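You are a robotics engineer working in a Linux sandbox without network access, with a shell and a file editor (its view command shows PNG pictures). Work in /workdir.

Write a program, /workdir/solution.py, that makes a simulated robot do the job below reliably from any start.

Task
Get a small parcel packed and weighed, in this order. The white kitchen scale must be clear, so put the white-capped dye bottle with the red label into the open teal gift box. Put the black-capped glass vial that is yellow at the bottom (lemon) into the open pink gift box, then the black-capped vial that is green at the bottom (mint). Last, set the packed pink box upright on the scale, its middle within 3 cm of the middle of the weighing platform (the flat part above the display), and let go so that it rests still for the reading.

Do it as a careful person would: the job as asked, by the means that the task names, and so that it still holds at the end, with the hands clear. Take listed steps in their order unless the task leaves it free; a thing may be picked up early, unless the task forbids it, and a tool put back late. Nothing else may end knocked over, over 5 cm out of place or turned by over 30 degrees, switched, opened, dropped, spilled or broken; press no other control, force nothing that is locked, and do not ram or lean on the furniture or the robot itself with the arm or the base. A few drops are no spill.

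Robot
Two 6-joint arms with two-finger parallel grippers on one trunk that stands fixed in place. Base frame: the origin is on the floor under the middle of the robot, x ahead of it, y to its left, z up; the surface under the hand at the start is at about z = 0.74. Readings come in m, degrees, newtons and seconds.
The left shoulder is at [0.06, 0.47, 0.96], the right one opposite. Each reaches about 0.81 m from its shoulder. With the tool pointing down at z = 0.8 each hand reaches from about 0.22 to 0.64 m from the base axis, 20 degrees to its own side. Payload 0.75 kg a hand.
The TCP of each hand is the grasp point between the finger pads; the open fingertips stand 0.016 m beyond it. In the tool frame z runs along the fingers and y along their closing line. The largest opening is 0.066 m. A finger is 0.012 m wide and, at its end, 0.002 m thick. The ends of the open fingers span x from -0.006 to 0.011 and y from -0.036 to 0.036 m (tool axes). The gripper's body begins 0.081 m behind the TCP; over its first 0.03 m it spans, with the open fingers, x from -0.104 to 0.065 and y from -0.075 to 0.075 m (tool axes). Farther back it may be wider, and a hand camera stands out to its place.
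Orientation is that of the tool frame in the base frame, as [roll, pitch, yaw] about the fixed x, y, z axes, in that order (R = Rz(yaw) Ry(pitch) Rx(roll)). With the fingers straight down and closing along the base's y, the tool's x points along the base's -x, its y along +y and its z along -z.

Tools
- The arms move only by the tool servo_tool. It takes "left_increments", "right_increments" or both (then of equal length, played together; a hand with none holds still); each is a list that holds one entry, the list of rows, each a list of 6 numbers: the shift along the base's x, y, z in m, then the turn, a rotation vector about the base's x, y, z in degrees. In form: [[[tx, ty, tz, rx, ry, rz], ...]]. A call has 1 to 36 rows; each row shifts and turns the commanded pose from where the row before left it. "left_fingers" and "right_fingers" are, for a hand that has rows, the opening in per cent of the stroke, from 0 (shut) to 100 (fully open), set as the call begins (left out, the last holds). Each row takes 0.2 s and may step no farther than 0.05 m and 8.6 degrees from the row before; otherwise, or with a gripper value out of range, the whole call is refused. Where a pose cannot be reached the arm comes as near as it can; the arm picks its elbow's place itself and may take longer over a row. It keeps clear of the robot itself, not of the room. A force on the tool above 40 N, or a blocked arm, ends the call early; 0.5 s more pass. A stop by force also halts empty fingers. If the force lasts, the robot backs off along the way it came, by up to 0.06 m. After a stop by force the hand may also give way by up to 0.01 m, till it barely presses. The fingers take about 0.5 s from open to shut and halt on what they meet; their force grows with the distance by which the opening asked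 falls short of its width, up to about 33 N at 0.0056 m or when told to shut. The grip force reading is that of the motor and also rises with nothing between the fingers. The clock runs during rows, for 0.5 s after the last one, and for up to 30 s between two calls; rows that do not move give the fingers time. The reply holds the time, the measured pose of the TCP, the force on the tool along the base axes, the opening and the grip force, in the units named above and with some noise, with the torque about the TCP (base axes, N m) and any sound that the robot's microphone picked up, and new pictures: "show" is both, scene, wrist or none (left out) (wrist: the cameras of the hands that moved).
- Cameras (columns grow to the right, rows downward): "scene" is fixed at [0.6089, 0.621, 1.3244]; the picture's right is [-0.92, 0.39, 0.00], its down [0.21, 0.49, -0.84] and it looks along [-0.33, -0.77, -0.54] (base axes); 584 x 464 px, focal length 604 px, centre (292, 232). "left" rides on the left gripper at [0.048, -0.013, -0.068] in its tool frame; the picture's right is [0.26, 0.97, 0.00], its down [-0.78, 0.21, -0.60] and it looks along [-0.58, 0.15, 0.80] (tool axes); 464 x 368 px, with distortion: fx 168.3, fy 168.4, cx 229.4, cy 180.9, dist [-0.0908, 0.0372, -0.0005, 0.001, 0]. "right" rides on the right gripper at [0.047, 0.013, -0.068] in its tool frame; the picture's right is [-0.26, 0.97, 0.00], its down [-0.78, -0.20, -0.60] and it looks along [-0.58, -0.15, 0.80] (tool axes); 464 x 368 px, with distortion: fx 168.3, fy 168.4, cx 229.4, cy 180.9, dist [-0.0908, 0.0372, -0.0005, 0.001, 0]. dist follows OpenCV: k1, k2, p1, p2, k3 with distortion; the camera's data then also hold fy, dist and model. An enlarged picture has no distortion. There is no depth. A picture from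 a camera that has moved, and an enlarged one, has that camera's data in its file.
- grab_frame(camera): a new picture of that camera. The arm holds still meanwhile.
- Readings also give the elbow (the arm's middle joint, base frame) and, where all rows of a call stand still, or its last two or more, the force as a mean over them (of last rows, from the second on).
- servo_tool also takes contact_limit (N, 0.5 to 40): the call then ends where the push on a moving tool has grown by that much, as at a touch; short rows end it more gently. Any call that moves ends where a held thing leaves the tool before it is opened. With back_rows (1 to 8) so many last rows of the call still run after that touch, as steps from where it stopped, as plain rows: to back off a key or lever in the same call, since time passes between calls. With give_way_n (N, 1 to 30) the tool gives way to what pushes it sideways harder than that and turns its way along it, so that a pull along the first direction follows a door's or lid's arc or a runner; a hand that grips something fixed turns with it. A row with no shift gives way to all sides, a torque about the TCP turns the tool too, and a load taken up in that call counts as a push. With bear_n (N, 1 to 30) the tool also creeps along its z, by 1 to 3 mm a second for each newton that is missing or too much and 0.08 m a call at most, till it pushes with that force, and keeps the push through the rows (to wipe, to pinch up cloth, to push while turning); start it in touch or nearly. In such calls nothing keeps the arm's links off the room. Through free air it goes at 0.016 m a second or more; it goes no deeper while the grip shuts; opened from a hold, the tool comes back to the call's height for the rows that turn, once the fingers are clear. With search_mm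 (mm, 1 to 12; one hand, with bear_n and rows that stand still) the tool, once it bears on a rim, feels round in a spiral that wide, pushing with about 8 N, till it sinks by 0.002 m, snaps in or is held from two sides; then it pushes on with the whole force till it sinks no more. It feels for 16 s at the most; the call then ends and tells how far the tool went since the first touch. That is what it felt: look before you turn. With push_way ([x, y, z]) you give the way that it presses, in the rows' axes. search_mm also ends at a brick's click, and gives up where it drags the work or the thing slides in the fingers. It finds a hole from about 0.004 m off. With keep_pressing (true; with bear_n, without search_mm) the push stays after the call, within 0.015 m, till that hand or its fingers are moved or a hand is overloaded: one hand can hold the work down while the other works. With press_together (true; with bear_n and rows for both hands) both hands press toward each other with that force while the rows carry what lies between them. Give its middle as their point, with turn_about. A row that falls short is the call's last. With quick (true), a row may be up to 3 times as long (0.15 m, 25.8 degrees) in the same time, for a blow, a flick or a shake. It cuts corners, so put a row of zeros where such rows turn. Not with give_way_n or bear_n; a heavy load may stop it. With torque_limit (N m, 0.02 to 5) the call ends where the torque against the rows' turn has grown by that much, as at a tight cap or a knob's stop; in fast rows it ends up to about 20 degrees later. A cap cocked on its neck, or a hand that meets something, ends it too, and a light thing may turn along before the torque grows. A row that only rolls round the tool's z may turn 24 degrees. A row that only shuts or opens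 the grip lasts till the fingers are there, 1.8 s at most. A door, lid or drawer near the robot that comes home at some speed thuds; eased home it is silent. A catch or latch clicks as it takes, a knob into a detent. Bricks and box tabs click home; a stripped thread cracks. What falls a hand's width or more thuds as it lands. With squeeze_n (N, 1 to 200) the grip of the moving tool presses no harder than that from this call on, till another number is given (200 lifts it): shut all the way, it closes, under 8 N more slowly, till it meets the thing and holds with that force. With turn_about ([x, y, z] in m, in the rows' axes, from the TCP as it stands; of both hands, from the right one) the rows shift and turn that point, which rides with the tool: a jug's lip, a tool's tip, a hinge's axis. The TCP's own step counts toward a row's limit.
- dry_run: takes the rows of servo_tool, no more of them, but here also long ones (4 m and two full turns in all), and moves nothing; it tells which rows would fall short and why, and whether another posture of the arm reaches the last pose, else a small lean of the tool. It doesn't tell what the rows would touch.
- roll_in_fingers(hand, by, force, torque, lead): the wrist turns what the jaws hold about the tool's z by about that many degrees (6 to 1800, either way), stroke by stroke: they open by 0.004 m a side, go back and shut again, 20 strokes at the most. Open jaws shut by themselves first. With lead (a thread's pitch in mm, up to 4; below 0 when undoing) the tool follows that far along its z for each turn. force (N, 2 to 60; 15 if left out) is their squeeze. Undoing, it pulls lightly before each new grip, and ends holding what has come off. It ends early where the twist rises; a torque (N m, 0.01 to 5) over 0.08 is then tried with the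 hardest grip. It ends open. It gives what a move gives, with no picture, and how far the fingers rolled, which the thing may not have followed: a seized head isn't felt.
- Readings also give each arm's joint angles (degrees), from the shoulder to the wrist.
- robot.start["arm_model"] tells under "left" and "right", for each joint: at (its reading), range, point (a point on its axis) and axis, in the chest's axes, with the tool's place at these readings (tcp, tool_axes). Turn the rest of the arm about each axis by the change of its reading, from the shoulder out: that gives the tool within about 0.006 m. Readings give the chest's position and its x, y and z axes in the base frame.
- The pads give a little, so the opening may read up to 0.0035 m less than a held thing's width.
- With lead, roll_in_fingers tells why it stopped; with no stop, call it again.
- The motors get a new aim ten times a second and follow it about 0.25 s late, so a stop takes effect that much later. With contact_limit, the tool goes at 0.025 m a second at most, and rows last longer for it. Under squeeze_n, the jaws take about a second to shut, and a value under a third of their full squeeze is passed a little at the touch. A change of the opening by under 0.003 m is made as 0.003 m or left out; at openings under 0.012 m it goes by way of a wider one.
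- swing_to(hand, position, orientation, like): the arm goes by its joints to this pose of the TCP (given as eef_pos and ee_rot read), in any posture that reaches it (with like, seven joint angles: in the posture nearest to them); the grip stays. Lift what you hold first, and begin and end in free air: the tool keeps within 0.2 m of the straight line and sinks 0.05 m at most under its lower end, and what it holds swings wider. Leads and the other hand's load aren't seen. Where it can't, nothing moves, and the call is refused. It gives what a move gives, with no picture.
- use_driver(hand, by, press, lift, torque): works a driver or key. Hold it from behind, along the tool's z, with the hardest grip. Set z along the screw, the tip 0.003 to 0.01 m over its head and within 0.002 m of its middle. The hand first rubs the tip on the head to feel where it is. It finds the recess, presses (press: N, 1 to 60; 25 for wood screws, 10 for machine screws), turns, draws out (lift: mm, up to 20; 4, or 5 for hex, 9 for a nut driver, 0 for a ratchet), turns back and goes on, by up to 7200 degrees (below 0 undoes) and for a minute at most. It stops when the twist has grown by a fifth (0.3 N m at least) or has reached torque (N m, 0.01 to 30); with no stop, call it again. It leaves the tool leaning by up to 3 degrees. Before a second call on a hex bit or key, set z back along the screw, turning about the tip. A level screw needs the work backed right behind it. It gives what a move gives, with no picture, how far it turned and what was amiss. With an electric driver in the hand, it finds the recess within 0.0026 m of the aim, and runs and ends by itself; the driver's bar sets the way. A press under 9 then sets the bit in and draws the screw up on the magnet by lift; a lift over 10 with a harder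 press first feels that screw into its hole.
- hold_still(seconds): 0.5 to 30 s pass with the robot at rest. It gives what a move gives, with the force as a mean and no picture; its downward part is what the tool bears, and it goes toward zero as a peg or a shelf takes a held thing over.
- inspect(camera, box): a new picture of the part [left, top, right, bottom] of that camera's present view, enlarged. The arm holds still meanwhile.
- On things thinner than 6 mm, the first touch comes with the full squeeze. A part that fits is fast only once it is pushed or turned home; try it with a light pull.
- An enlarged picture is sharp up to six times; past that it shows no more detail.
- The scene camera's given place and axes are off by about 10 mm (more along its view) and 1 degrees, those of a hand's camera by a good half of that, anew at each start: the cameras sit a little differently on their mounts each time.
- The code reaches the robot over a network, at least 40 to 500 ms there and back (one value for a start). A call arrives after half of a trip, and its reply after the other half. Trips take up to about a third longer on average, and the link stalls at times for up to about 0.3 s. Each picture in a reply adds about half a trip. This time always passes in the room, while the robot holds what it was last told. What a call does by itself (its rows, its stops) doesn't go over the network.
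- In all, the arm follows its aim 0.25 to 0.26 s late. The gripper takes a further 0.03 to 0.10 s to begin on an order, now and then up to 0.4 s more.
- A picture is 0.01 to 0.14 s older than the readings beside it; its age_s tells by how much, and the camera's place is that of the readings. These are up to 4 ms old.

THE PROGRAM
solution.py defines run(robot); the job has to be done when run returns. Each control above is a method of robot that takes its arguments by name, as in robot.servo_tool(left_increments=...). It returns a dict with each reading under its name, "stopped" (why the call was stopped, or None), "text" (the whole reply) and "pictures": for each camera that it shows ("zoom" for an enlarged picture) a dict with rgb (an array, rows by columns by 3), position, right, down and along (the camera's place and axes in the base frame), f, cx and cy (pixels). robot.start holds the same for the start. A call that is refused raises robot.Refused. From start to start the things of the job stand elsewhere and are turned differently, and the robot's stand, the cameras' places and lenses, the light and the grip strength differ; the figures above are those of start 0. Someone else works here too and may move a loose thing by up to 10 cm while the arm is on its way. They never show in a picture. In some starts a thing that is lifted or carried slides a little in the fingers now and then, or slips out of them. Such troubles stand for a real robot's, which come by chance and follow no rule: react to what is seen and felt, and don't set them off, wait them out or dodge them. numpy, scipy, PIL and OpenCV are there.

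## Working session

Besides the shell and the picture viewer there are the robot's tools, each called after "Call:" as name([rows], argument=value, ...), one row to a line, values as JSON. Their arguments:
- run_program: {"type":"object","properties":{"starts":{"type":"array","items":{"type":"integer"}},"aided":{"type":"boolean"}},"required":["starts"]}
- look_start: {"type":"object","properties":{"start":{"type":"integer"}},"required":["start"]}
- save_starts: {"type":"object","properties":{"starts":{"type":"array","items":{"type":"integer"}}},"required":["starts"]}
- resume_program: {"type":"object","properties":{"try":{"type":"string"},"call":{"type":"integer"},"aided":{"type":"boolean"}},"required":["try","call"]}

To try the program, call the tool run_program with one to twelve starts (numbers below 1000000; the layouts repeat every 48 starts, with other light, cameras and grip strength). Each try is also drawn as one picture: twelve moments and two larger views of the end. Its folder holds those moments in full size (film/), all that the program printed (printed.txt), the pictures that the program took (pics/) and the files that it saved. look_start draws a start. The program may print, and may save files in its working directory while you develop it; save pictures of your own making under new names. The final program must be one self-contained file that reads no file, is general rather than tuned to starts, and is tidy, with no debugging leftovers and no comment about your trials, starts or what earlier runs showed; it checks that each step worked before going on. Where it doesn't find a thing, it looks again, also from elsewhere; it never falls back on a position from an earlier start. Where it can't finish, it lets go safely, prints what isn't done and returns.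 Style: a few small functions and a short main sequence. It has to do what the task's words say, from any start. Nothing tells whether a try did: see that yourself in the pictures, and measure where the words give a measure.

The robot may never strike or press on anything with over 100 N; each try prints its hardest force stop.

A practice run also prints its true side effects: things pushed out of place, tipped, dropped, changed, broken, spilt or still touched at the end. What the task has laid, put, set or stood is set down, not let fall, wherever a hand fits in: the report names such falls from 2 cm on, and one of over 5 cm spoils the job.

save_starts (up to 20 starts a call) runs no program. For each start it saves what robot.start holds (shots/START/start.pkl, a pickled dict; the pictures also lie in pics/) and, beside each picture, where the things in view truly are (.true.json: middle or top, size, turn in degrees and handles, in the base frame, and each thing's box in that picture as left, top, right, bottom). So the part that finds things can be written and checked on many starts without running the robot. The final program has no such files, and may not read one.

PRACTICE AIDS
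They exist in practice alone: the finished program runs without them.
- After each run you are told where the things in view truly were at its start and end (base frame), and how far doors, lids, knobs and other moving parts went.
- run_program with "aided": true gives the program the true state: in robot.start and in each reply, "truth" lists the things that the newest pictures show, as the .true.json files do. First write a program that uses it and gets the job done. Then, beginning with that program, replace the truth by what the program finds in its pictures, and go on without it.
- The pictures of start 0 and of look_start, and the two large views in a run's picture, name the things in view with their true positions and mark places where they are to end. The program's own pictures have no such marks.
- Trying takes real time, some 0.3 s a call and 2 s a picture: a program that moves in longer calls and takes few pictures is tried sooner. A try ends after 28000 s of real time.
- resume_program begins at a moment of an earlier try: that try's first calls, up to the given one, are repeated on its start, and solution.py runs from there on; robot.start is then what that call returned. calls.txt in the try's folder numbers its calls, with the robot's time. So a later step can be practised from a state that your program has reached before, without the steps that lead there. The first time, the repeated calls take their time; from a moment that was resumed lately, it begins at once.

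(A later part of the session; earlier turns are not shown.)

View /tmp/v133.png

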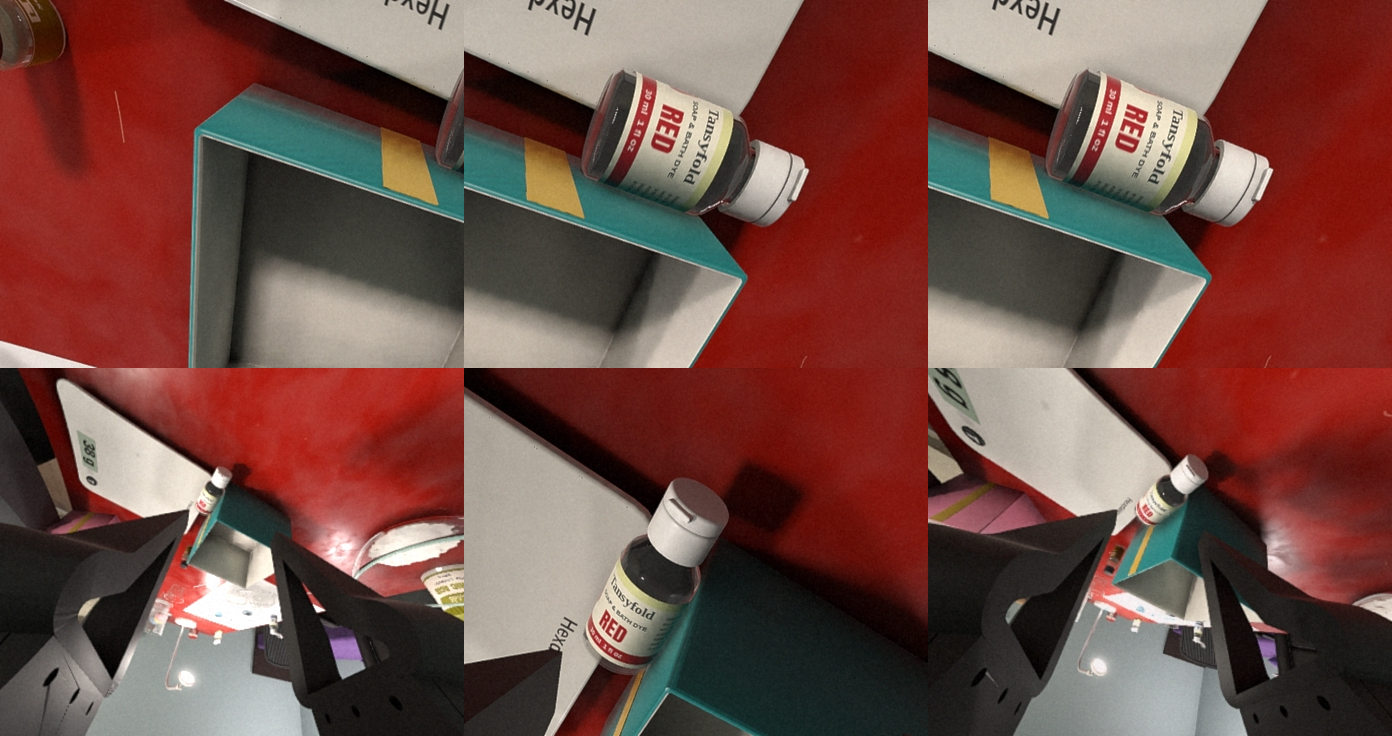

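Call:
run_program(starts=[140,141,142,143,144,145,146,147,148,149,150,151])

```text
start 140: the program ran to its end; ended at 187 s after 140 calls; force stops 0; side effects: none; picture: runs/028_start140/film.png
truly, at the start (base frame, m): red dye bottle middle [0.408, 0.1, 0.792], turned -90.0 degrees; gift box middle [0.627, 0.128, 0.788], turned 76.0 degrees; lemon scent vial middle [0.53, -0.03, 0.768], turned -90.0 degrees; gift box middle [0.395, -0.167, 0.788], turned -66.0 degrees; mint scent vial middle [0.47, -0.28, 0.768], turned -90.0 degrees; kitchen scale pan top [0.408, 0.1, 0.758], turned -90.0 degrees; red dye lid middle [0.408, 0.1, 0.833], turned to -0.0 degrees (shut 0.0, open 165.0); bottle cap middle [0.408, 0.1, 0.823], turned -90.0 degrees; kitchen scale tare button middle [0.304, 0.045, 0.759], slid to -0.0 (shut 0.0, open 0.002); kitchen scale middle [0.39, 0.1, 0.749], turned -90.0 degrees; vial cap middle [0.47, -0.28, 0.793], turned -90.0 degrees; vial cap middle [0.53, -0.03, 0.793], turned -90.0 degrees; spare cup middle [0.58, -0.31, 0.763], turned -90.0 degrees; stir stick middle [0.64, -0.19, 0.741], turned 70.0 degrees; spare cup middle [0.565, -0.41, 0.763], turned -90.0 degrees
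truly, at the end (base frame, m): red dye bottle middle [0.625, 0.138, 0.778], turned -100.0 degrees; gift box middle [0.627, 0.128, 0.788], turned 76.0 degrees; lemon scent vial middle [0.432, 0.127, 0.772], turned -47.0 degrees; gift box middle [0.413, 0.099, 0.806], turned -4.0 degrees; mint scent vial middle [0.451, 0.09, 0.772], turned 157.0 degrees; kitchen scale pan top [0.408, 0.1, 0.758], turned -90.0 degrees; vial cap middle [0.414, 0.109, 0.771], turned -47.0 degrees; spare cup middle [0.565, -0.41, 0.763], turned -90.0 degrees; kitchen scale middle [0.39, 0.1, 0.749], turned -90.0 degrees; measuring jug middle [0.565, -0.575, 0.812], turned -90.0 degrees
truly, parts that move: red dye lid turns from 0 (shut) to 165 (open) degrees: -0 at the start, -0 to 0.3 on the way, -0 at the end; kitchen scale tare button slides from 0 (shut) to 2 (open) mm: -0 at the start, -0 to -0 on the way, -0 at the end; mould lid turns from 0 (shut) to 172 (open) degrees: -0 at the start, -0 to -0 on the way, -0 at the end
The parcel is packed and stands on the scale.

start 141: the program ran to its end; ended at 169 s after 138 calls; force stops 0; side effects: none; picture: runs/028_start141/film.png
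truly, at the start (base frame, m): red dye bottle middle [0.408, 0.1, 0.792], turned -90.0 degrees; gift box middle [0.618, 0.106, 0.788], turned 125.0 degrees; lemon scent vial middle [0.53, -0.03, 0.768], turned -90.0 degrees; gift box middle [0.345, -0.132, 0.788], turned -84.0 degrees; mint scent vial middle [0.47, -0.28, 0.768], turned -90.0 degrees; kitchen scale pan top [0.408, 0.1, 0.758], turned -90.0 degrees; vial cap middle [0.47, -0.28, 0.793], turned -90.0 degrees; red dye lid middle [0.408, 0.1, 0.833], turned to -0.0 degrees (shut 0.0, open 165.0); bottle cap middle [0.408, 0.1, 0.823], turned -90.0 degrees; vial cap middle [0.53, -0.03, 0.793], turned -90.0 degrees; kitchen scale tare button middle [0.304, 0.045, 0.759], slid to -0.0 (shut 0.0, open 0.002); spare cup middle [0.58, -0.31, 0.763], turned -90.0 degrees; kitchen scale middle [0.39, 0.1, 0.749], turned -90.0 degrees; spare cup middle [0.565, -0.41, 0.763], turned -90.0 degrees; stir stick middle [0.64, -0.19, 0.741], turned 70.0 degrees
truly, at the end (base frame, m): red dye bottle middle [0.601, 0.11, 0.778], turned -60.0 degrees; gift box middle [0.618, 0.106, 0.788], turned 125.0 degrees; lemon scent vial middle [0.419, 0.136, 0.79], turned -46.0 degrees; gift box middle [0.415, 0.103, 0.806], turned -4.0 degrees; mint scent vial middle [0.413, 0.089, 0.79], turned -17.0 degrees; kitchen scale pan top [0.408, 0.1, 0.758], turned -90.0 degrees; vial cap middle [0.419, 0.136, 0.815], turned -46.0 degrees; vial cap middle [0.413, 0.089, 0.815], turned -17.0 degrees; kitchen scale middle [0.39, 0.1, 0.749], turned -90.0 degrees; kitchen scale tare button middle [0.304, 0.045, 0.759], slid to -0.0 (shut 0.0, open 0.002); spare cup middle [0.565, -0.41, 0.763], turned -90.0 degrees
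truly, parts that move: red dye lid turns from 0 (shut) to 165 (open) degrees: -0 at the start, -0 to 0.2 on the way, -0 at the end; kitchen scale tare button slides from 0 (shut) to 2 (open) mm: -0 at the start, -0 to -0 on the way, -0 at the end; mould lid turns from 0 (shut) to 172 (open) degrees: -0 at the start, -0 to -0 on the way, -0 at the end
The parcel is packed and stands on the scale.

start 142: the program ran to its end; ended at 236 s after 140 calls; force stops 0; side effects: none; picture: runs/028_start142/film.png
truly, at the start (base frame, m): red dye bottle middle [0.308, 0.1, 0.792], turned -90.0 degrees; gift box middle [0.521, 0.107, 0.788], turned 169.0 degrees; lemon scent vial middle [0.43, -0.03, 0.768], turned -90.0 degrees; gift box middle [0.291, -0.113, 0.788], turned 46.0 degrees; mint scent vial middle [0.37, -0.28, 0.768], turned -90.0 degrees; kitchen scale pan top [0.308, 0.1, 0.758], turned -90.0 degrees; red dye lid middle [0.308, 0.1, 0.833], turned to -0.0 degrees (shut 0.0, open 165.0); bottle cap middle [0.308, 0.1, 0.823], turned -90.0 degrees; kitchen scale middle [0.29, 0.1, 0.749], turned -90.0 degrees; vial cap middle [0.43, -0.03, 0.793], turned -90.0 degrees; kitchen scale tare button middle [0.204, 0.045, 0.759], slid to -0.0 (shut 0.0, open 0.002); vial cap middle [0.37, -0.28, 0.793], turned -90.0 degrees; spare cup middle [0.48, -0.31, 0.763], turned -90.0 degrees; stir stick middle [0.54, -0.19, 0.741], turned 70.0 degrees; spare cup middle [0.465, -0.41, 0.763], turned -90.0 degrees
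truly, at the end (base frame, m): red dye bottle middle [0.499, 0.106, 0.778], turned -40.0 degrees; gift box middle [0.521, 0.107, 0.788], turned 169.0 degrees; lemon scent vial middle [0.325, 0.094, 0.79], turned -130.0 degrees; gift box middle [0.309, 0.094, 0.806], turned 6.0 degrees; mint scent vial middle [0.289, 0.091, 0.79], turned -120.0 degrees; kitchen scale pan top [0.308, 0.1, 0.758], turned -90.0 degrees; vial cap middle [0.289, 0.091, 0.815], turned -120.0 degrees; spare cup middle [0.465, -0.41, 0.763], turned -90.0 degrees; vial cap middle [0.325, 0.094, 0.815], turned -130.0 degrees; measuring jug middle [0.465, -0.575, 0.812], turned -90.0 degrees; spare cup middle [0.48, -0.31, 0.763], turned -90.0 degrees; kitchen scale middle [0.29, 0.1, 0.749], turned -90.0 degrees; kitchen scale tare button middle [0.204, 0.045, 0.759], slid to -0.0 (shut 0.0, open 0.002)
truly, parts that move: red dye lid turns from 0 (shut) to 165 (open) degrees: -0 at the start, -0 to -0 on the way, -0 at the end; kitchen scale tare button slides from 0 (shut) to 2 (open) mm: -0 at the start, -0 to -0 on the way, -0 at the end; mould lid turns from 0 (shut) to 172 (open) degrees: -0 at the start, -0 to -0 on the way, -0 at the end
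The parcel is packed and stands on the scale.

start 143: the program ran to its end; ended at 171 s after 137 calls; force stops 0; side effects: none; picture: runs/028_start143/film.png
truly, at the start (base frame, m): red dye bottle middle [0.358, 0.15, 0.792], turned -90.0 degrees; gift box middle [0.565, 0.183, 0.788], turned 153.0 degrees; lemon scent vial middle [0.48, 0.02, 0.768], turned -90.0 degrees; gift box middle [0.28, -0.102, 0.788], turned -110.0 degrees; mint scent vial middle [0.42, -0.23, 0.768], turned -90.0 degrees; kitchen scale pan top [0.358, 0.15, 0.758], turned -90.0 degrees; red dye lid middle [0.358, 0.15, 0.833], turned to -0.0 degrees (shut 0.0, open 165.0); bottle cap middle [0.358, 0.15, 0.823], turned -90.0 degrees; vial cap middle [0.42, -0.23, 0.793], turned -90.0 degrees; kitchen scale middle [0.34, 0.15, 0.749], turned -90.0 degrees; vial cap middle [0.48, 0.02, 0.793], turned -90.0 degrees; kitchen scale tare button middle [0.254, 0.095, 0.759], slid to -0.0 (shut 0.0, open 0.002); spare cup middle [0.53, -0.26, 0.763], turned -90.0 degrees; stir stick middle [0.59, -0.14, 0.741], turned 70.0 degrees; spare cup middle [0.515, -0.36, 0.763], turned -90.0 degrees
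truly, at the end (base frame, m): red dye bottle middle [0.547, 0.193, 0.778], turned -71.0 degrees; gift box middle [0.565, 0.183, 0.788], turned 153.0 degrees; lemon scent vial middle [0.356, 0.164, 0.79], turned -140.0 degrees; gift box middle [0.362, 0.156, 0.806], turned -99.0 degrees; mint scent vial middle [0.358, 0.128, 0.79], turned -48.0 degrees; kitchen scale pan top [0.358, 0.15, 0.758], turned -90.0 degrees; vial cap middle [0.356, 0.164, 0.815], turned -140.0 degrees; vial cap middle [0.358, 0.128, 0.815], turned -48.0 degrees; kitchen scale middle [0.34, 0.15, 0.749], turned -90.0 degrees; kitchen scale tare button middle [0.254, 0.095, 0.759], slid to -0.0 (shut 0.0, open 0.002); measuring jug middle [0.515, -0.525, 0.812], turned -90.0 degrees; spare cup middle [0.515, -0.36, 0.763], turned -90.0 degrees; red dye lid middle [0.546, 0.193, 0.819], turned to -0.0 degrees (shut 0.0, open 165.0); spare cup middle [0.53, -0.26, 0.763], turned -90.0 degrees; bottle cap middle [0.547, 0.193, 0.809], turned -71.0 degrees
truly, parts that move: red dye lid turns from 0 (shut) to 165 (open) degrees: -0 at the start, -0 to 0.2 on the way, -0 at the end; kitchen scale tare button slides from 0 (shut) to 2 (open) mm: -0 at the start, -0 to -0 on the way, -0 at the end; mould lid turns from 0 (shut) to 172 (open) degrees: -0 at the start, -0 to -0 on the way, -0 at the end
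The parcel is packed and stands on the scale.

start 144: the program ran to its end; ended at 215 s after 162 calls; force stops 0; side effects: none; picture: runs/028_start144/film.png
truly, at the start (base frame, m): red dye bottle middle [0.358, 0.15, 0.792], turned -90.0 degrees; gift box middle [0.58, 0.144, 0.788], turned -103.0 degrees; lemon scent vial middle [0.48, 0.02, 0.768], turned -90.0 degrees; gift box middle [0.34, -0.099, 0.788], turned 73.0 degrees; mint scent vial middle [0.42, -0.23, 0.768], turned -90.0 degrees; kitchen scale pan top [0.358, 0.15, 0.758], turned -90.0 degrees; red dye lid middle [0.358, 0.15, 0.833], turned to -0.0 degrees (shut 0.0, open 165.0); bottle cap middle [0.358, 0.15, 0.823], turned -90.0 degrees; vial cap middle [0.42, -0.23, 0.793], turned -90.0 degrees; kitchen scale middle [0.34, 0.15, 0.749], turned -90.0 degrees; kitchen scale tare button middle [0.254, 0.095, 0.759], slid to -0.0 (shut 0.0, open 0.002); vial cap middle [0.48, 0.02, 0.793], turned -90.0 degrees; spare cup middle [0.53, -0.26, 0.763], turned -90.0 degrees; spare cup middle [0.515, -0.36, 0.763], turned -90.0 degrees; stir stick middle [0.59, -0.14, 0.741], turned 70.0 degrees
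truly, at the end (base frame, m): red dye bottle middle [0.569, 0.145, 0.778], turned -90.0 degrees; gift box middle [0.58, 0.144, 0.788], turned -103.0 degrees; lemon scent vial middle [0.356, 0.146, 0.79], turned -142.0 degrees; gift box middle [0.36, 0.15, 0.806], turned 93.0 degrees; mint scent vial middle [0.357, 0.183, 0.79], turned -78.0 degrees; kitchen scale pan top [0.358, 0.15, 0.758], turned -90.0 degrees; vial cap middle [0.357, 0.183, 0.815], turned -78.0 degrees; vial cap middle [0.356, 0.146, 0.815], turned -142.0 degrees; kitchen scale middle [0.34, 0.15, 0.749], turned -90.0 degrees; kitchen scale tare button middle [0.254, 0.095, 0.759], slid to -0.0 (shut 0.0, open 0.002); measuring jug middle [0.515, -0.525, 0.812], turned -90.0 degrees; spare cup middle [0.515, -0.36, 0.763], turned -90.0 degrees; spare cup middle [0.53, -0.26, 0.763], turned -90.0 degrees
truly, parts that move: red dye lid turns from 0 (shut) to 165 (open) degrees: -0 at the start, -0 to 0.6 on the way, -0 at the end; kitchen scale tare button slides from 0 (shut) to 2 (open) mm: -0 at the start, -0 to -0 on the way, -0 at the end; mould lid turns from 0 (shut) to 172 (open) degrees: -0 at the start, -0 to -0 on the way, -0 at the end
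The parcel is packed and stands on the scale.

start 145: the program ran to its end; ended at 185 s after 154 calls; force stops 0; side effects: none; picture: runs/028_start145/film.png
truly, at the start (base frame, m): red dye bottle middle [0.358, 0.15, 0.792], turned -90.0 degrees; gift box middle [0.561, 0.242, 0.788], turned -14.0 degrees; lemon scent vial middle [0.48, 0.02, 0.768], turned -90.0 degrees; gift box middle [0.331, -0.12, 0.788], turned -96.0 degrees; mint scent vial middle [0.42, -0.23, 0.768], turned -90.0 degrees; kitchen scale pan top [0.358, 0.15, 0.758], turned -90.0 degrees; red dye lid middle [0.358, 0.15, 0.833], turned to -0.0 degrees (shut 0.0, open 165.0); bottle cap middle [0.358, 0.15, 0.823], turned -90.0 degrees; vial cap middle [0.42, -0.23, 0.793], turned -90.0 degrees; vial cap middle [0.48, 0.02, 0.793], turned -90.0 degrees; kitchen scale middle [0.34, 0.15, 0.749], turned -90.0 degrees; kitchen scale tare button middle [0.254, 0.095, 0.759], slid to -0.0 (shut 0.0, open 0.002); spare cup middle [0.53, -0.26, 0.763], turned -90.0 degrees; stir stick middle [0.59, -0.14, 0.741], turned 70.0 degrees; spare cup middle [0.515, -0.36, 0.763], turned -90.0 degrees
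truly, at the end (base frame, m): gift box middle [0.561, 0.242, 0.788], turned -14.0 degrees; lemon scent vial middle [0.38, 0.171, 0.772], turned -21.0 degrees; gift box middle [0.365, 0.143, 0.806], turned -6.0 degrees; mint scent vial middle [0.348, 0.178, 0.772], turned -46.0 degrees; kitchen scale pan top [0.358, 0.15, 0.758], turned -90.0 degrees; vial cap middle [0.366, 0.195, 0.771], turned -46.0 degrees; vial cap middle [0.389, 0.194, 0.771], turned -21.0 degrees; kitchen scale middle [0.34, 0.15, 0.749], turned -90.0 degrees; kitchen scale tare button middle [0.254, 0.095, 0.759], slid to -0.0 (shut 0.0, open 0.002); measuring jug middle [0.515, -0.525, 0.812], turned -90.0 degrees; spare cup middle [0.515, -0.36, 0.763], turned -90.0 degrees; red dye lid middle [0.546, 0.244, 0.819], turned to -0.0 degrees (shut 0.0, open 165.0); bottle cap middle [0.546, 0.244, 0.809], turned -61.0 degrees; spare cup middle [0.53, -0.26, 0.763], turned -90.0 degrees
truly, parts that move: red dye lid turns from 0 (shut) to 165 (open) degrees: -0 at the start, -0 to 0.1 on the way, -0 at the end; kitchen scale tare button slides from 0 (shut) to 2 (open) mm: -0 at the start, -0 to -0 on the way, -0 at the end; mould lid turns from 0 (shut) to 172 (open) degrees: -0 at the start, -0 to -0 on the way, -0 at the end
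The parcel is packed and stands on the scale.

start 146: the program ran to its end; ended at 153 s after 127 calls; force stops 0; side effects: lemon scent was dropped, not set down; picture: runs/028_start146/film.png
truly, at the start (base frame, m): red dye bottle middle [0.358, 0.15, 0.792], turned -90.0 degrees; gift box middle [0.538, 0.247, 0.788], turned 1.0 degrees; lemon scent vial middle [0.48, 0.02, 0.768], turned -90.0 degrees; gift box middle [0.292, -0.126, 0.788], turned 102.0 degrees; mint scent vial middle [0.42, -0.23, 0.768], turned -90.0 degrees; kitchen scale pan top [0.358, 0.15, 0.758], turned -90.0 degrees; red dye lid middle [0.358, 0.15, 0.833], turned to -0.0 degrees (shut 0.0, open 165.0); bottle cap middle [0.358, 0.15, 0.823], turned -90.0 degrees; vial cap middle [0.42, -0.23, 0.793], turned -90.0 degrees; kitchen scale middle [0.34, 0.15, 0.749], turned -90.0 degrees; kitchen scale tare button middle [0.254, 0.095, 0.759], slid to -0.0 (shut 0.0, open 0.002); vial cap middle [0.48, 0.02, 0.793], turned -90.0 degrees; spare cup middle [0.53, -0.26, 0.763], turned -90.0 degrees; stir stick middle [0.59, -0.14, 0.741], turned 70.0 degrees
truly, at the end (base frame, m): red dye bottle middle [0.508, 0.243, 0.778], turned -41.0 degrees; gift box middle [0.538, 0.247, 0.788], turned 1.0 degrees; lemon scent vial middle [0.287, -0.041, 0.75], turned -78.0 degrees; gift box middle [0.292, -0.126, 0.788], turned 102.0 degrees; mint scent vial middle [0.42, -0.23, 0.768], turned -90.0 degrees; kitchen scale pan top [0.358, 0.15, 0.758], turned -90.0 degrees; vial cap middle [0.42, -0.23, 0.793], turned -90.0 degrees; kitchen scale middle [0.34, 0.15, 0.749], turned -90.0 degrees; measuring jug middle [0.515, -0.525, 0.812], turned -90.0 degrees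; red dye lid middle [0.508, 0.243, 0.819], turned to -0.0 degrees (shut 0.0, open 165.0); bottle cap middle [0.508, 0.243, 0.809], turned -41.0 degrees; spare cup middle [0.515, -0.36, 0.763], turned -90.0 degrees; kitchen scale tare button middle [0.254, 0.095, 0.759], slid to -0.0 (shut 0.0, open 0.002); spare cup middle [0.53, -0.26, 0.763], turned -90.0 degrees; vial cap middle [0.263, -0.046, 0.749], turned -78.0 degrees
truly, parts that move: red dye lid turns from 0 (shut) to 165 (open) degrees: -0 at the start, -0 to -0 on the way, -0 at the end; kitchen scale tare button slides from 0 (shut) to 2 (open) mm: -0 at the start, -0 to -0 on the way, -0 at the end; mould lid turns from 0 (shut) to 172 (open) degrees: -0 at the start, -0 to -0 on the way, -0 at the end
Trying again: the lemon vial has slipped out
Trying again: there's no way in sight to bring the lemon vial to the pink box
Trying again: there's no way in sight to bring the lemon vial to the pink box
Trying again: there's no way in sight to bring the lemon vial to the pink box
Trying again: there's no way in sight to bring the lemon vial to the pink box
Trying again: there's no way in sight to bring the lemon vial to the pink box
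Trying again: there's no way in sight to bring the lemon vial to the pink box
Trying again: there's no way in sight to bring the lemon vial to the pink box
Trying again: there's no way in sight to bring the lemon vial to the pink box
Trying again: there's no way in sight to bring the lemon vial to the pink box
Stopped, as the lemon vial doesn't get to the pink box. Not done: lemon vial to pink box; mint vial to pink box; pink box to scale

start 147: the program ran to its end; ended at 180 s after 136 calls; force stops 0; side effects: none; picture: runs/028_start147/film.png
truly, at the start (base frame, m): red dye bottle middle [0.358, 0.15, 0.792], turned -90.0 degrees; gift box middle [0.55, 0.212, 0.788], turned -15.0 degrees; lemon scent vial middle [0.48, 0.02, 0.768], turned -90.0 degrees; gift box middle [0.329, -0.024, 0.788], turned -8.0 degrees; mint scent vial middle [0.42, -0.23, 0.768], turned -90.0 degrees; kitchen scale pan top [0.358, 0.15, 0.758], turned -90.0 degrees; red dye lid middle [0.358, 0.15, 0.833], turned to -0.0 degrees (shut 0.0, open 165.0); bottle cap middle [0.358, 0.15, 0.823], turned -90.0 degrees; kitchen scale tare button middle [0.254, 0.095, 0.759], slid to -0.0 (shut 0.0, open 0.002); vial cap middle [0.48, 0.02, 0.793], turned -90.0 degrees; vial cap middle [0.42, -0.23, 0.793], turned -90.0 degrees; kitchen scale middle [0.34, 0.15, 0.749], turned -90.0 degrees; spare cup middle [0.53, -0.26, 0.763], turned -90.0 degrees; stir stick middle [0.59, -0.14, 0.741], turned 70.0 degrees
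truly, at the end (base frame, m): red dye bottle middle [0.529, 0.218, 0.778], turned -62.0 degrees; gift box middle [0.55, 0.212, 0.788], turned -15.0 degrees; lemon scent vial middle [0.356, 0.157, 0.79], turned -130.0 degrees; gift box middle [0.357, 0.148, 0.806], turned 1.0 degrees; mint scent vial middle [0.356, 0.115, 0.79], turned -40.0 degrees; kitchen scale pan top [0.358, 0.15, 0.758], turned -90.0 degrees; vial cap middle [0.356, 0.157, 0.815], turned -130.0 degrees; vial cap middle [0.356, 0.115, 0.815], turned -40.0 degrees; kitchen scale middle [0.34, 0.15, 0.749], turned -90.0 degrees; kitchen scale tare button middle [0.254, 0.095, 0.759], slid to -0.0 (shut 0.0, open 0.002); measuring jug middle [0.515, -0.525, 0.812], turned -90.0 degrees; spare cup middle [0.515, -0.36, 0.763], turned -90.0 degrees; red dye lid middle [0.529, 0.218, 0.819], turned to -0.0 degrees (shut 0.0, open 165.0); bottle cap middle [0.529, 0.218, 0.809], turned -62.0 degrees; spare cup middle [0.53, -0.26, 0.763], turned -90.0 degrees
truly, parts that move: red dye lid turns from 0 (shut) to 165 (open) degrees: -0 at the start, -0 to 0.2 on the way, -0 at the end; kitchen scale tare button slides from 0 (shut) to 2 (open) mm: -0 at the start, -0 to -0 on the way, -0 at the end; mould lid turns from 0 (shut) to 172 (open) degrees: -0 at the start, -0 to -0 on the way, -0 at the end
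The parcel is packed and stands on the scale.

start 148: the program ran to its end; ended at 162 s after 137 calls; force stops 0; side effects: none; picture: runs/028_start148/film.png
truly, at the start (base frame, m): red dye bottle middle [0.358, 0.15, 0.792], turned -90.0 degrees; gift box middle [0.573, 0.248, 0.788], turned 65.0 degrees; lemon scent vial middle [0.48, 0.02, 0.768], turned -90.0 degrees; gift box middle [0.353, -0.114, 0.788], turned 31.0 degrees; mint scent vial middle [0.42, -0.23, 0.768], turned -90.0 degrees; kitchen scale pan top [0.358, 0.15, 0.758], turned -90.0 degrees; red dye lid middle [0.358, 0.15, 0.833], turned to -0.0 degrees (shut 0.0, open 165.0); bottle cap middle [0.358, 0.15, 0.823], turned -90.0 degrees; kitchen scale middle [0.34, 0.15, 0.749], turned -90.0 degrees; kitchen scale tare button middle [0.254, 0.095, 0.759], slid to -0.0 (shut 0.0, open 0.002); vial cap middle [0.48, 0.02, 0.793], turned -90.0 degrees; vial cap middle [0.42, -0.23, 0.793], turned -90.0 degrees; spare cup middle [0.53, -0.26, 0.763], turned -90.0 degrees
truly, at the end (base frame, m): red dye bottle middle [0.553, 0.257, 0.778], turned -71.0 degrees; gift box middle [0.573, 0.248, 0.788], turned 65.0 degrees; lemon scent vial middle [0.34, 0.109, 0.772], turned 168.0 degrees; gift box middle [0.365, 0.141, 0.806], turned 4.0 degrees; mint scent vial middle [0.315, 0.113, 0.772], turned 6.0 degrees; kitchen scale pan top [0.358, 0.15, 0.758], turned -90.0 degrees; kitchen scale middle [0.34, 0.15, 0.749], turned -90.0 degrees; kitchen scale tare button middle [0.254, 0.095, 0.759], slid to -0.0 (shut 0.0, open 0.002); measuring jug middle [0.515, -0.525, 0.812], turned -90.0 degrees; vial cap middle [0.316, 0.088, 0.771], turned 6.0 degrees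; spare cup middle [0.515, -0.36, 0.763], turned -90.0 degrees; vial cap middle [0.335, 0.085, 0.771], turned 168.0 degrees; red dye lid middle [0.553, 0.257, 0.819], turned to -0.0 degrees (shut 0.0, open 165.0); bottle cap middle [0.553, 0.257, 0.809], turned -71.0 degrees; spare cup middle [0.53, -0.26, 0.763], turned -90.0 degrees
truly, parts that move: red dye lid turns from 0 (shut) to 165 (open) degrees: -0 at the start, -0 to 0.2 on the way, -0 at the end; kitchen scale tare button slides from 0 (shut) to 2 (open) mm: -0 at the start, -0 to -0 on the way, -0 at the end; mould lid turns from 0 (shut) to 172 (open) degrees: -0 at the start, -0 to -0 on the way, -0 at the end
The parcel is packed and stands on the scale.

start 149: the program ran to its end; ended at 170 s after 143 calls; force stops 0; side effects: none; picture: runs/028_start149/film.png
truly, at the start (base frame, m): red dye bottle middle [0.358, 0.15, 0.792], turned -90.0 degrees; gift box middle [0.573, 0.238, 0.788], turned 72.0 degrees; lemon scent vial middle [0.48, 0.02, 0.768], turned -90.0 degrees; gift box middle [0.364, -0.092, 0.788], turned 48.0 degrees; mint scent vial middle [0.42, -0.23, 0.768], turned -90.0 degrees; kitchen scale pan top [0.358, 0.15, 0.758], turned -90.0 degrees; red dye lid middle [0.358, 0.15, 0.833], turned to -0.0 degrees (shut 0.0, open 165.0); bottle cap middle [0.358, 0.15, 0.823], turned -90.0 degrees; kitchen scale middle [0.34, 0.15, 0.749], turned -90.0 degrees; kitchen scale tare button middle [0.254, 0.095, 0.759], slid to -0.0 (shut 0.0, open 0.002); vial cap middle [0.42, -0.23, 0.793], turned -90.0 degrees; vial cap middle [0.48, 0.02, 0.793], turned -90.0 degrees; spare cup middle [0.53, -0.26, 0.763], turned -90.0 degrees
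truly, at the end (base frame, m): red dye bottle middle [0.553, 0.244, 0.778], turned -60.0 degrees; gift box middle [0.573, 0.238, 0.788], turned 72.0 degrees; lemon scent vial middle [0.377, 0.153, 0.79], turned -120.0 degrees; gift box middle [0.364, 0.148, 0.806], turned -3.0 degrees; mint scent vial middle [0.343, 0.149, 0.79], turned -120.0 degrees; kitchen scale pan top [0.358, 0.15, 0.758], turned -90.0 degrees; vial cap middle [0.343, 0.149, 0.815], turned -120.0 degrees; vial cap middle [0.377, 0.153, 0.815], turned -120.0 degrees; kitchen scale middle [0.34, 0.15, 0.749], turned -90.0 degrees; kitchen scale tare button middle [0.254, 0.095, 0.759], slid to -0.0 (shut 0.0, open 0.002); measuring jug middle [0.515, -0.525, 0.812], turned -90.0 degrees; spare cup middle [0.515, -0.36, 0.763], turned -90.0 degrees; red dye lid middle [0.553, 0.244, 0.819], turned to -0.0 degrees (shut 0.0, open 165.0); bottle cap middle [0.553, 0.244, 0.809], turned -60.0 degrees; spare cup middle [0.53, -0.26, 0.763], turned -90.0 degrees
truly, parts that move: red dye lid turns from 0 (shut) to 165 (open) degrees: -0 at the start, -0 to 0.2 on the way, -0 at the end; kitchen scale tare button slides from 0 (shut) to 2 (open) mm: -0 at the start, -0 to -0 on the way, -0 at the end; mould lid turns from 0 (shut) to 172 (open) degrees: -0 at the start, -0 to -0 on the way, -0 at the end
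The parcel is packed and stands on the scale.

start 150: the program ran to its end; ended at 187 s after 158 calls; force stops 0; side effects: none; picture: runs/028_start150/film.png
truly, at the start (base frame, m): red dye bottle middle [0.408, 0.2, 0.792], turned -90.0 degrees; gift box middle [0.609, 0.218, 0.788], turned 0.0 degrees; lemon scent vial middle [0.53, 0.07, 0.768], turned -90.0 degrees; gift box middle [0.386, 0.005, 0.788], turned -149.0 degrees; mint scent vial middle [0.47, -0.18, 0.768], turned -90.0 degrees; kitchen scale pan top [0.408, 0.2, 0.758], turned -90.0 degrees; red dye lid middle [0.408, 0.2, 0.833], turned to -0.0 degrees (shut 0.0, open 165.0); bottle cap middle [0.408, 0.2, 0.823], turned -90.0 degrees; kitchen scale tare button middle [0.304, 0.145, 0.759], slid to -0.0 (shut 0.0, open 0.002); vial cap middle [0.47, -0.18, 0.793], turned -90.0 degrees; kitchen scale middle [0.39, 0.2, 0.749], turned -90.0 degrees; vial cap middle [0.53, 0.07, 0.793], turned -90.0 degrees; spare cup middle [0.58, -0.21, 0.763], turned -90.0 degrees
truly, at the end (base frame, m): red dye bottle middle [0.598, 0.218, 0.778], turned -80.0 degrees; gift box middle [0.609, 0.218, 0.788], turned 0.0 degrees; lemon scent vial middle [0.436, 0.198, 0.79], turned -51.0 degrees; gift box middle [0.404, 0.198, 0.806], turned -90.0 degrees; mint scent vial middle [0.385, 0.207, 0.79], turned 32.0 degrees; kitchen scale pan top [0.408, 0.2, 0.758], turned -90.0 degrees; vial cap middle [0.385, 0.207, 0.815], turned 32.0 degrees; vial cap middle [0.436, 0.198, 0.815], turned -51.0 degrees; kitchen scale tare button middle [0.304, 0.145, 0.759], slid to -0.0 (shut 0.0, open 0.002); kitchen scale middle [0.39, 0.2, 0.749], turned -90.0 degrees; measuring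 jug middle [0.565, -0.475, 0.812], turned -90.0 degrees
truly, parts that move: red dye lid turns from 0 (shut) to 165 (open) degrees: -0 at the start, -0 to -0 on the way, -0 at the end; kitchen scale tare button slides from 0 (shut) to 2 (open) mm: -0 at the start, -0 to -0 on the way, -0 at the end; mould lid turns from 0 (shut) to 172 (open) degrees: -0 at the start, -0 to -0 on the way, -0 at the end
Trying again: the mint vial has slipped out
The parcel is packed and stands on the scale.

start 151: the program ran to its end; ended at 195 s after 150 calls; force stops 0; side effects: none; picture: runs/028_start151/film.png
truly, at the start (base frame, m): red dye bottle middle [0.308, 0.15, 0.792], turned -90.0 degrees; gift box middle [0.493, 0.174, 0.788], turned 3.0 degrees; lemon scent vial middle [0.43, 0.02, 0.768], turned -90.0 degrees; gift box middle [0.281, -0.133, 0.788], turned 95.0 degrees; mint scent vial middle [0.37, -0.23, 0.768], turned -90.0 degrees; kitchen scale pan top [0.308, 0.15, 0.758], turned -90.0 degrees; red dye lid middle [0.308, 0.15, 0.833], turned to -0.0 degrees (shut 0.0, open 165.0); bottle cap middle [0.308, 0.15, 0.823], turned -90.0 degrees; vial cap middle [0.37, -0.23, 0.793], turned -90.0 degrees; kitchen scale middle [0.29, 0.15, 0.749], turned -90.0 degrees; vial cap middle [0.43, 0.02, 0.793], turned -90.0 degrees; kitchen scale tare button middle [0.204, 0.095, 0.759], slid to -0.0 (shut 0.0, open 0.002); spare cup middle [0.48, -0.26, 0.763], turned -90.0 degrees; spare cup middle [0.465, -0.36, 0.763], turned -90.0 degrees; stir stick middle [0.54, -0.14, 0.741], turned 70.0 degrees
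truly, at the end (base frame, m): red dye bottle middle [0.465, 0.172, 0.778], turned -51.0 degrees; gift box middle [0.493, 0.174, 0.788], turned 3.0 degrees; lemon scent vial middle [0.333, 0.176, 0.79], turned -50.0 degrees; gift box middle [0.322, 0.14, 0.806], turned 176.0 degrees; mint scent vial middle [0.296, 0.15, 0.79], turned -9.0 degrees; kitchen scale pan top [0.308, 0.15, 0.758], turned -90.0 degrees; vial cap middle [0.333, 0.176, 0.815], turned -50.0 degrees; vial cap middle [0.296, 0.15, 0.815], turned -9.0 degrees; measuring jug middle [0.465, -0.525, 0.812], turned -90.0 degrees; kitchen scale middle [0.29, 0.15, 0.749], turned -90.0 degrees; spare cup middle [0.465, -0.36, 0.763], turned -90.0 degrees; kitchen scale tare button middle [0.204, 0.095, 0.759], slid to -0.0 (shut 0.0, open 0.002); red dye lid middle [0.465, 0.172, 0.819], turned to -0.0 degrees (shut 0.0, open 165.0); spare cup middle [0.48, -0.26, 0.763], turned -90.0 degrees; bottle cap middle [0.465, 0.172, 0.809], turned -51.0 degrees
truly, parts that move: red dye lid turns from 0 (shut) to 165 (open) degrees: -0 at the start, -0 to 0.1 on the way, -0 at the end; kitchen scale tare button slides from 0 (shut) to 2 (open) mm: -0 at the start, -0 to -0 on the way, -0 at the end; mould lid turns from 0 (shut) to 172 (open) degrees: -0 at the start, -0 to -0 on the way, -0 at the end
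The parcel is packed and stands on the scale.
```

View /workdir/runs/028_start146/film.png

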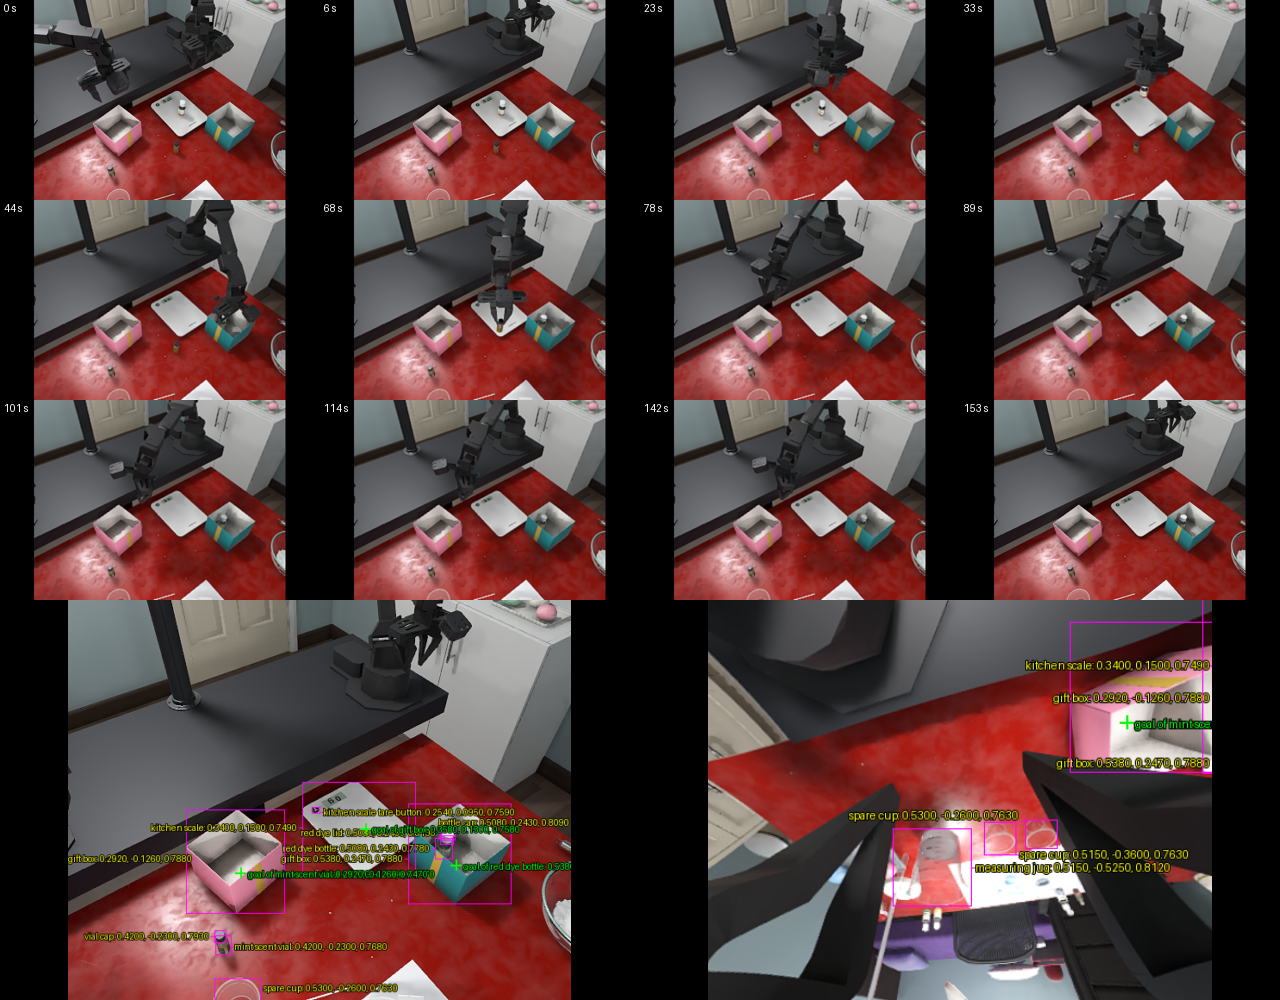

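View /workdir/runs/028_start148/film.png

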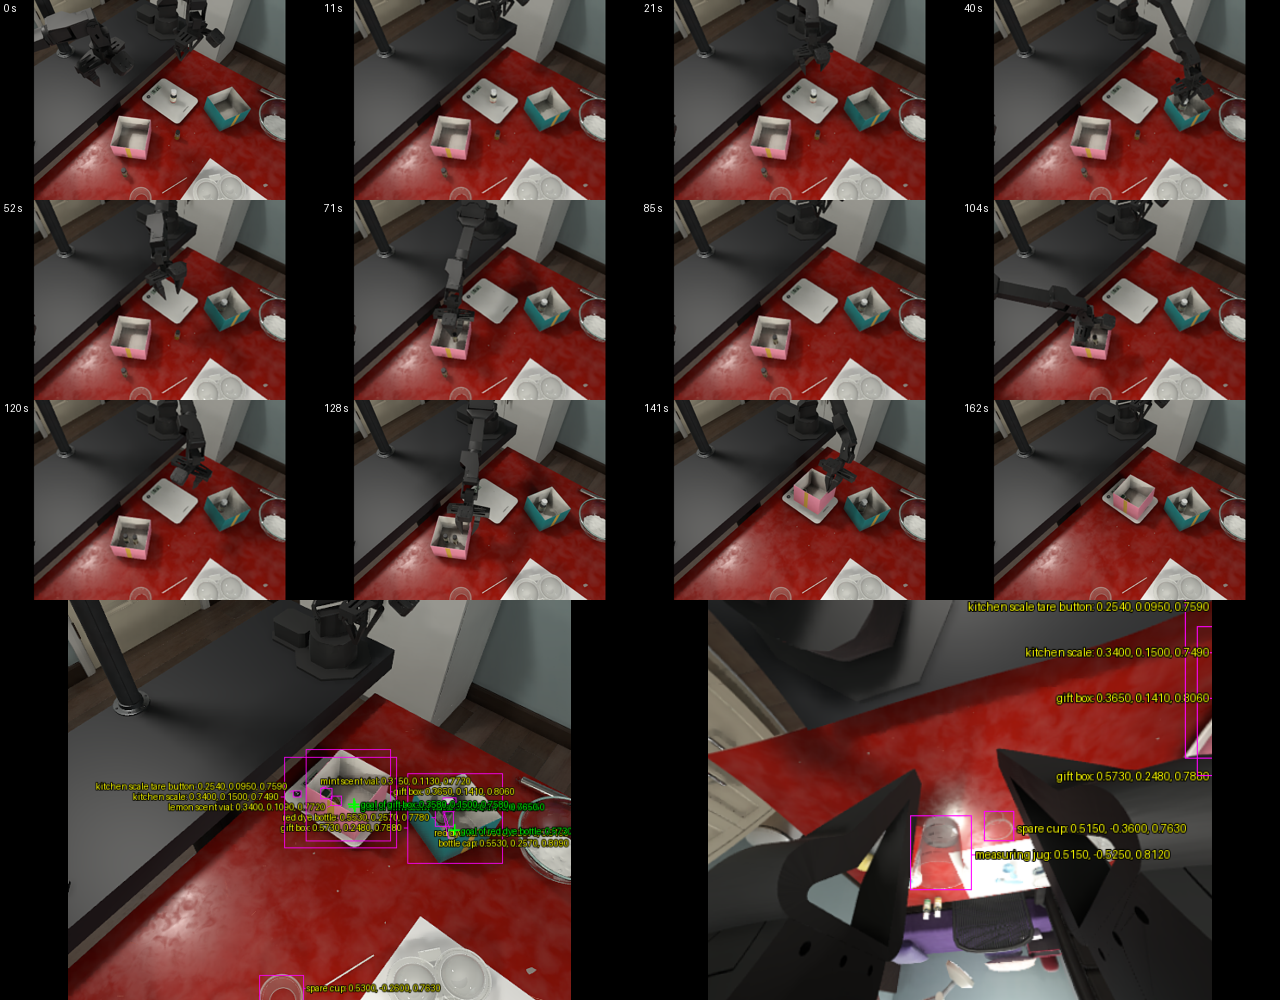

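```bash
cd /workdir && cat tail.py; echo ------; cat tail_drop2.py; echo -----; for r in runs/02[23]_start*; do echo $r $(grep -E 'TRUTH moved (lemon|mint)' $r/dev.txt | tail -2 | awk '{print $4, $NF}'); done
```

```text
# ======================= dev harness =======================
import pickle as _pk, sys as _sys, traceback as _tb, time as _time
_run = run
_LOG, _OUT, _TR = [], [], {}
def _say(*a):
    _OUT.append(f'[{len(_LOG)}] ' + ' '.join(str(x) for x in a))
def _note(r):
    T = r.get('truth')
    if T:
        for t in T:
            n = {'kitchen scale': 'scale', 'red dye bottle': 'dye bottle', 'lemon scent vial': 'lemon vial', 'mint scent vial': 'mint vial'}.get(t['name'])
            if t['name'] == 'gift box':
                c = np.array(t['centre'])
                n = 'teal box' if c[0] > .44 and c[1] > 0 else 'pink box'
            if n:
                if n in _TR and length(np.array(t['centre']) - _TR[n]['centre']) > .002 and not any(h.load and (h.load.name == n or h.load.name == 'pink box' and 'vial' in n) for h in _H): _say('TRUTH moved', n, _TR[n]['centre'], '->', t['centre'], t.get('foot_top_z'), t.get('tilt'))
                _TR[n] = t
_H, _W = [], {}
class _Proxy:
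    def __init__(s, robot): s._r = robot; s.start = robot.start; s.Refused = robot.Refused; _LOG.append(('start', {}, robot.start)); _note(robot.start)
    def __getattr__(s, k):
        def f(**kw):
            w = _time.time(); r = getattr(s._r, k)(**kw); _W[k] = _W.get(k, 0) + _time.time() - w; _LOG.append((k, kw, r)); _note(r)
            if k == 'servo_tool':
                h = 'left' if 'left_increments' in kw else 'right'; d = np.sum(kw[h + '_increments'][0], 0)
                _say('  mv', h[0], (d[:3] * 1000).round(1), f'{length(d[3:]):.0f}d', kw.get(h + '_fingers', ''), '->', (np.array(r[h + '_eef_pos']) * 1000).round(1), 'F', np.round(r[h + '_ft_force']), 'gap', r[h + '_finger_gap'], f"t{r['t']:.0f}", r['stopped'] or '')
            return r
        return f
def _wrap(owner, name, after):
    f = owner[name] if isinstance(owner, dict) else getattr(owner, name)
    def g(*a, **k):
        t0 = _time.process_time(); r = f(*a, **k); after(r, _time.process_time() - t0, *a, **k); return r
    if isinstance(owner, dict): owner[name] = g
    else: setattr(owner, name, g)
def _fit(r, dt, b, cam, view, thing, *a, **k):
    t = _TR.get(thing.name); e = ''
    if t: e = ((thing.middle(r.pose) - t['centre']) * 1000).round(0)
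    _say(' fit', cam.name, thing.name, f'm{r.match:.2f} s{r.seen:.2f}', r.marks, r.pose.p.round(3), 'err', e, 'tilt', np.degrees(r.pose.R[:2, 2]).round(1), f'yaw{bearing(r.pose.R[:, 0]):.0f}')
_wrap(Bench, 'fit_near', _fit)
_wrap(Bench, 'search', lambda r, dt, b, v, thing, c, rad, *a: rad[0] > .03 and _say(' search', thing.name, rad[0], [round(float(x[0]), 2) for x in r[:4]], f'{dt:.1f}s'))
_wrap(Bench, 'spot', lambda r, dt, b, cam, v, thing, *a, **k: _say('SPOT', cam.name, thing.name, r and f'm{r.match:.2f} s{r.seen:.2f} {r.pose.p.round(3)} ' + ('LYING ' if lying(r.pose.R) else '') + (str(((thing.middle(r.pose) - _TR[thing.name]['centre']) * 1000).round(0)) if thing.name in _TR else '')))
_wrap(Bench, 'plan', lambda r, dt, b, thing, *a: _say('PLAN', thing.name, r[0].name, f'head{bearing(r[2][:, 1]) - 90:.0f} tilt{np.degrees(np.arccos(min(1, -r[2][2, 2]))):.0f} {dt:.1f}s'))
_wrap(Bench, 'plan_place', lambda r, dt, b, hand, axes, hold, thing, *a: hand.load and _say('PLACE', thing.name, f'{r[0]:.2f}', r[1] and r[1].p.round(3), r[1] and f'head{bearing(r[1].R[:, 1]) - 90:.0f}'))
_wrap(Hand, 'measure_lean', lambda r, dt, h, *a: _say('LEAN', h.name, h.lean.round(1), round(h.rise * 1000, 1), 'mount', (h.offset * 1000).round(1)))
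_wrap(Hand, '__init__', lambda r, dt, h, *a: _H.append(h))
_wrap(Hand, 'grip', lambda r, dt, h, t, pt: _say('GRIP', t.name, h.gap(), (h.pose().into(t.pose.out(pt)) * 1000).round(1)))
_wrap(Hand, 'touch_down', lambda r, dt, h, g: _say('TOUCH', h.load.name, ((h.pose().p - g.p) * 1000).round(1)))
_wrap(Bench, 'carry_height', lambda r, dt, *a: r != TRAVEL_HEIGHT and _say('CARRY', round(r, 3)))
_print = print
def print(*a): _say('PRINT', *a); _print(*a)
def run(robot):
    try: _run(_Proxy(robot))
    except BaseException as e: _say(_tb.format_exc()); _print(_tb.format_exc()[-600:])
    finally:
        _say('WALL', _W, _time.process_time())
        if type(robot).__name__ != 'Replay':
            open('dev.txt', 'w').write('\n'.join(_OUT) + '\n'); _pk.dump(_LOG, open('log.pkl', 'wb'))
------

# forced drop somewhere on the carry
_step0, _plan = Hand.step, {}
def _step(self, shift=np.zeros(3), rotation=np.zeros(3), gap=None):
    if not _plan:
        rng = np.random.default_rng(int(abs(self.robot.start['left_eef_pos'][0]) * 1e5) + 7)
        for n in rng.choice(['dye bottle', 'lemon vial', 'mint vial', 'pink box'], 2, replace=False):
            _plan[n] = [int(rng.integers(0, 2)), rng.uniform(.35, .9)]
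        _say('FORCED', _plan)
    if self.load and self.load.name in _plan:
        p = _plan[self.load.name]; p[0] -= 1
        if p[0] == -1:
            _step0(self, shift * p[1], rotation * p[1])
            t, self.load = self.load, None
            _say('FORCED DROP', t.name)
            _step0(self, shift * .05, gap=t.width + .008)
            self.load = t
            return _step0(self, shift * (.95 - p[1]), rotation * (1 - p[1]), gap=0) if t.name != 'pink box' else _step0(self, gap=0)
    return _step0(self, shift, rotation, gap)
Hand.step = _step
-----
runs/022_start80
runs/022_start85 lemon 1 mint 1
runs/022_start89 lemon 0 mint 0
runs/022_start91 lemon 0
runs/022_start92 lemon 0 mint 0
runs/022_start93 lemon 5 lemon 0
runs/022_start94 mint 0
runs/022_start95 lemon 0 mint 0
runs/022_start96 lemon 0 mint 0
runs/022_start97 lemon 0 mint 0
runs/022_start98 lemon 0
runs/022_start99 lemon 1
runs/023_start100
runs/023_start101
runs/023_start102
runs/023_start103
runs/023_start104
runs/023_start105
runs/023_start106
runs/023_start107
runs/023_start108
runs/023_start109
runs/023_start110
runs/023_start111
```

```bash
cd /workdir && ./build.sh && cat build.sh
```

```text
built
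#!/bin/sh
cd /workdir && cat final.py tail.py > solution.py && python3 -m py_compile solution.py && echo built
```

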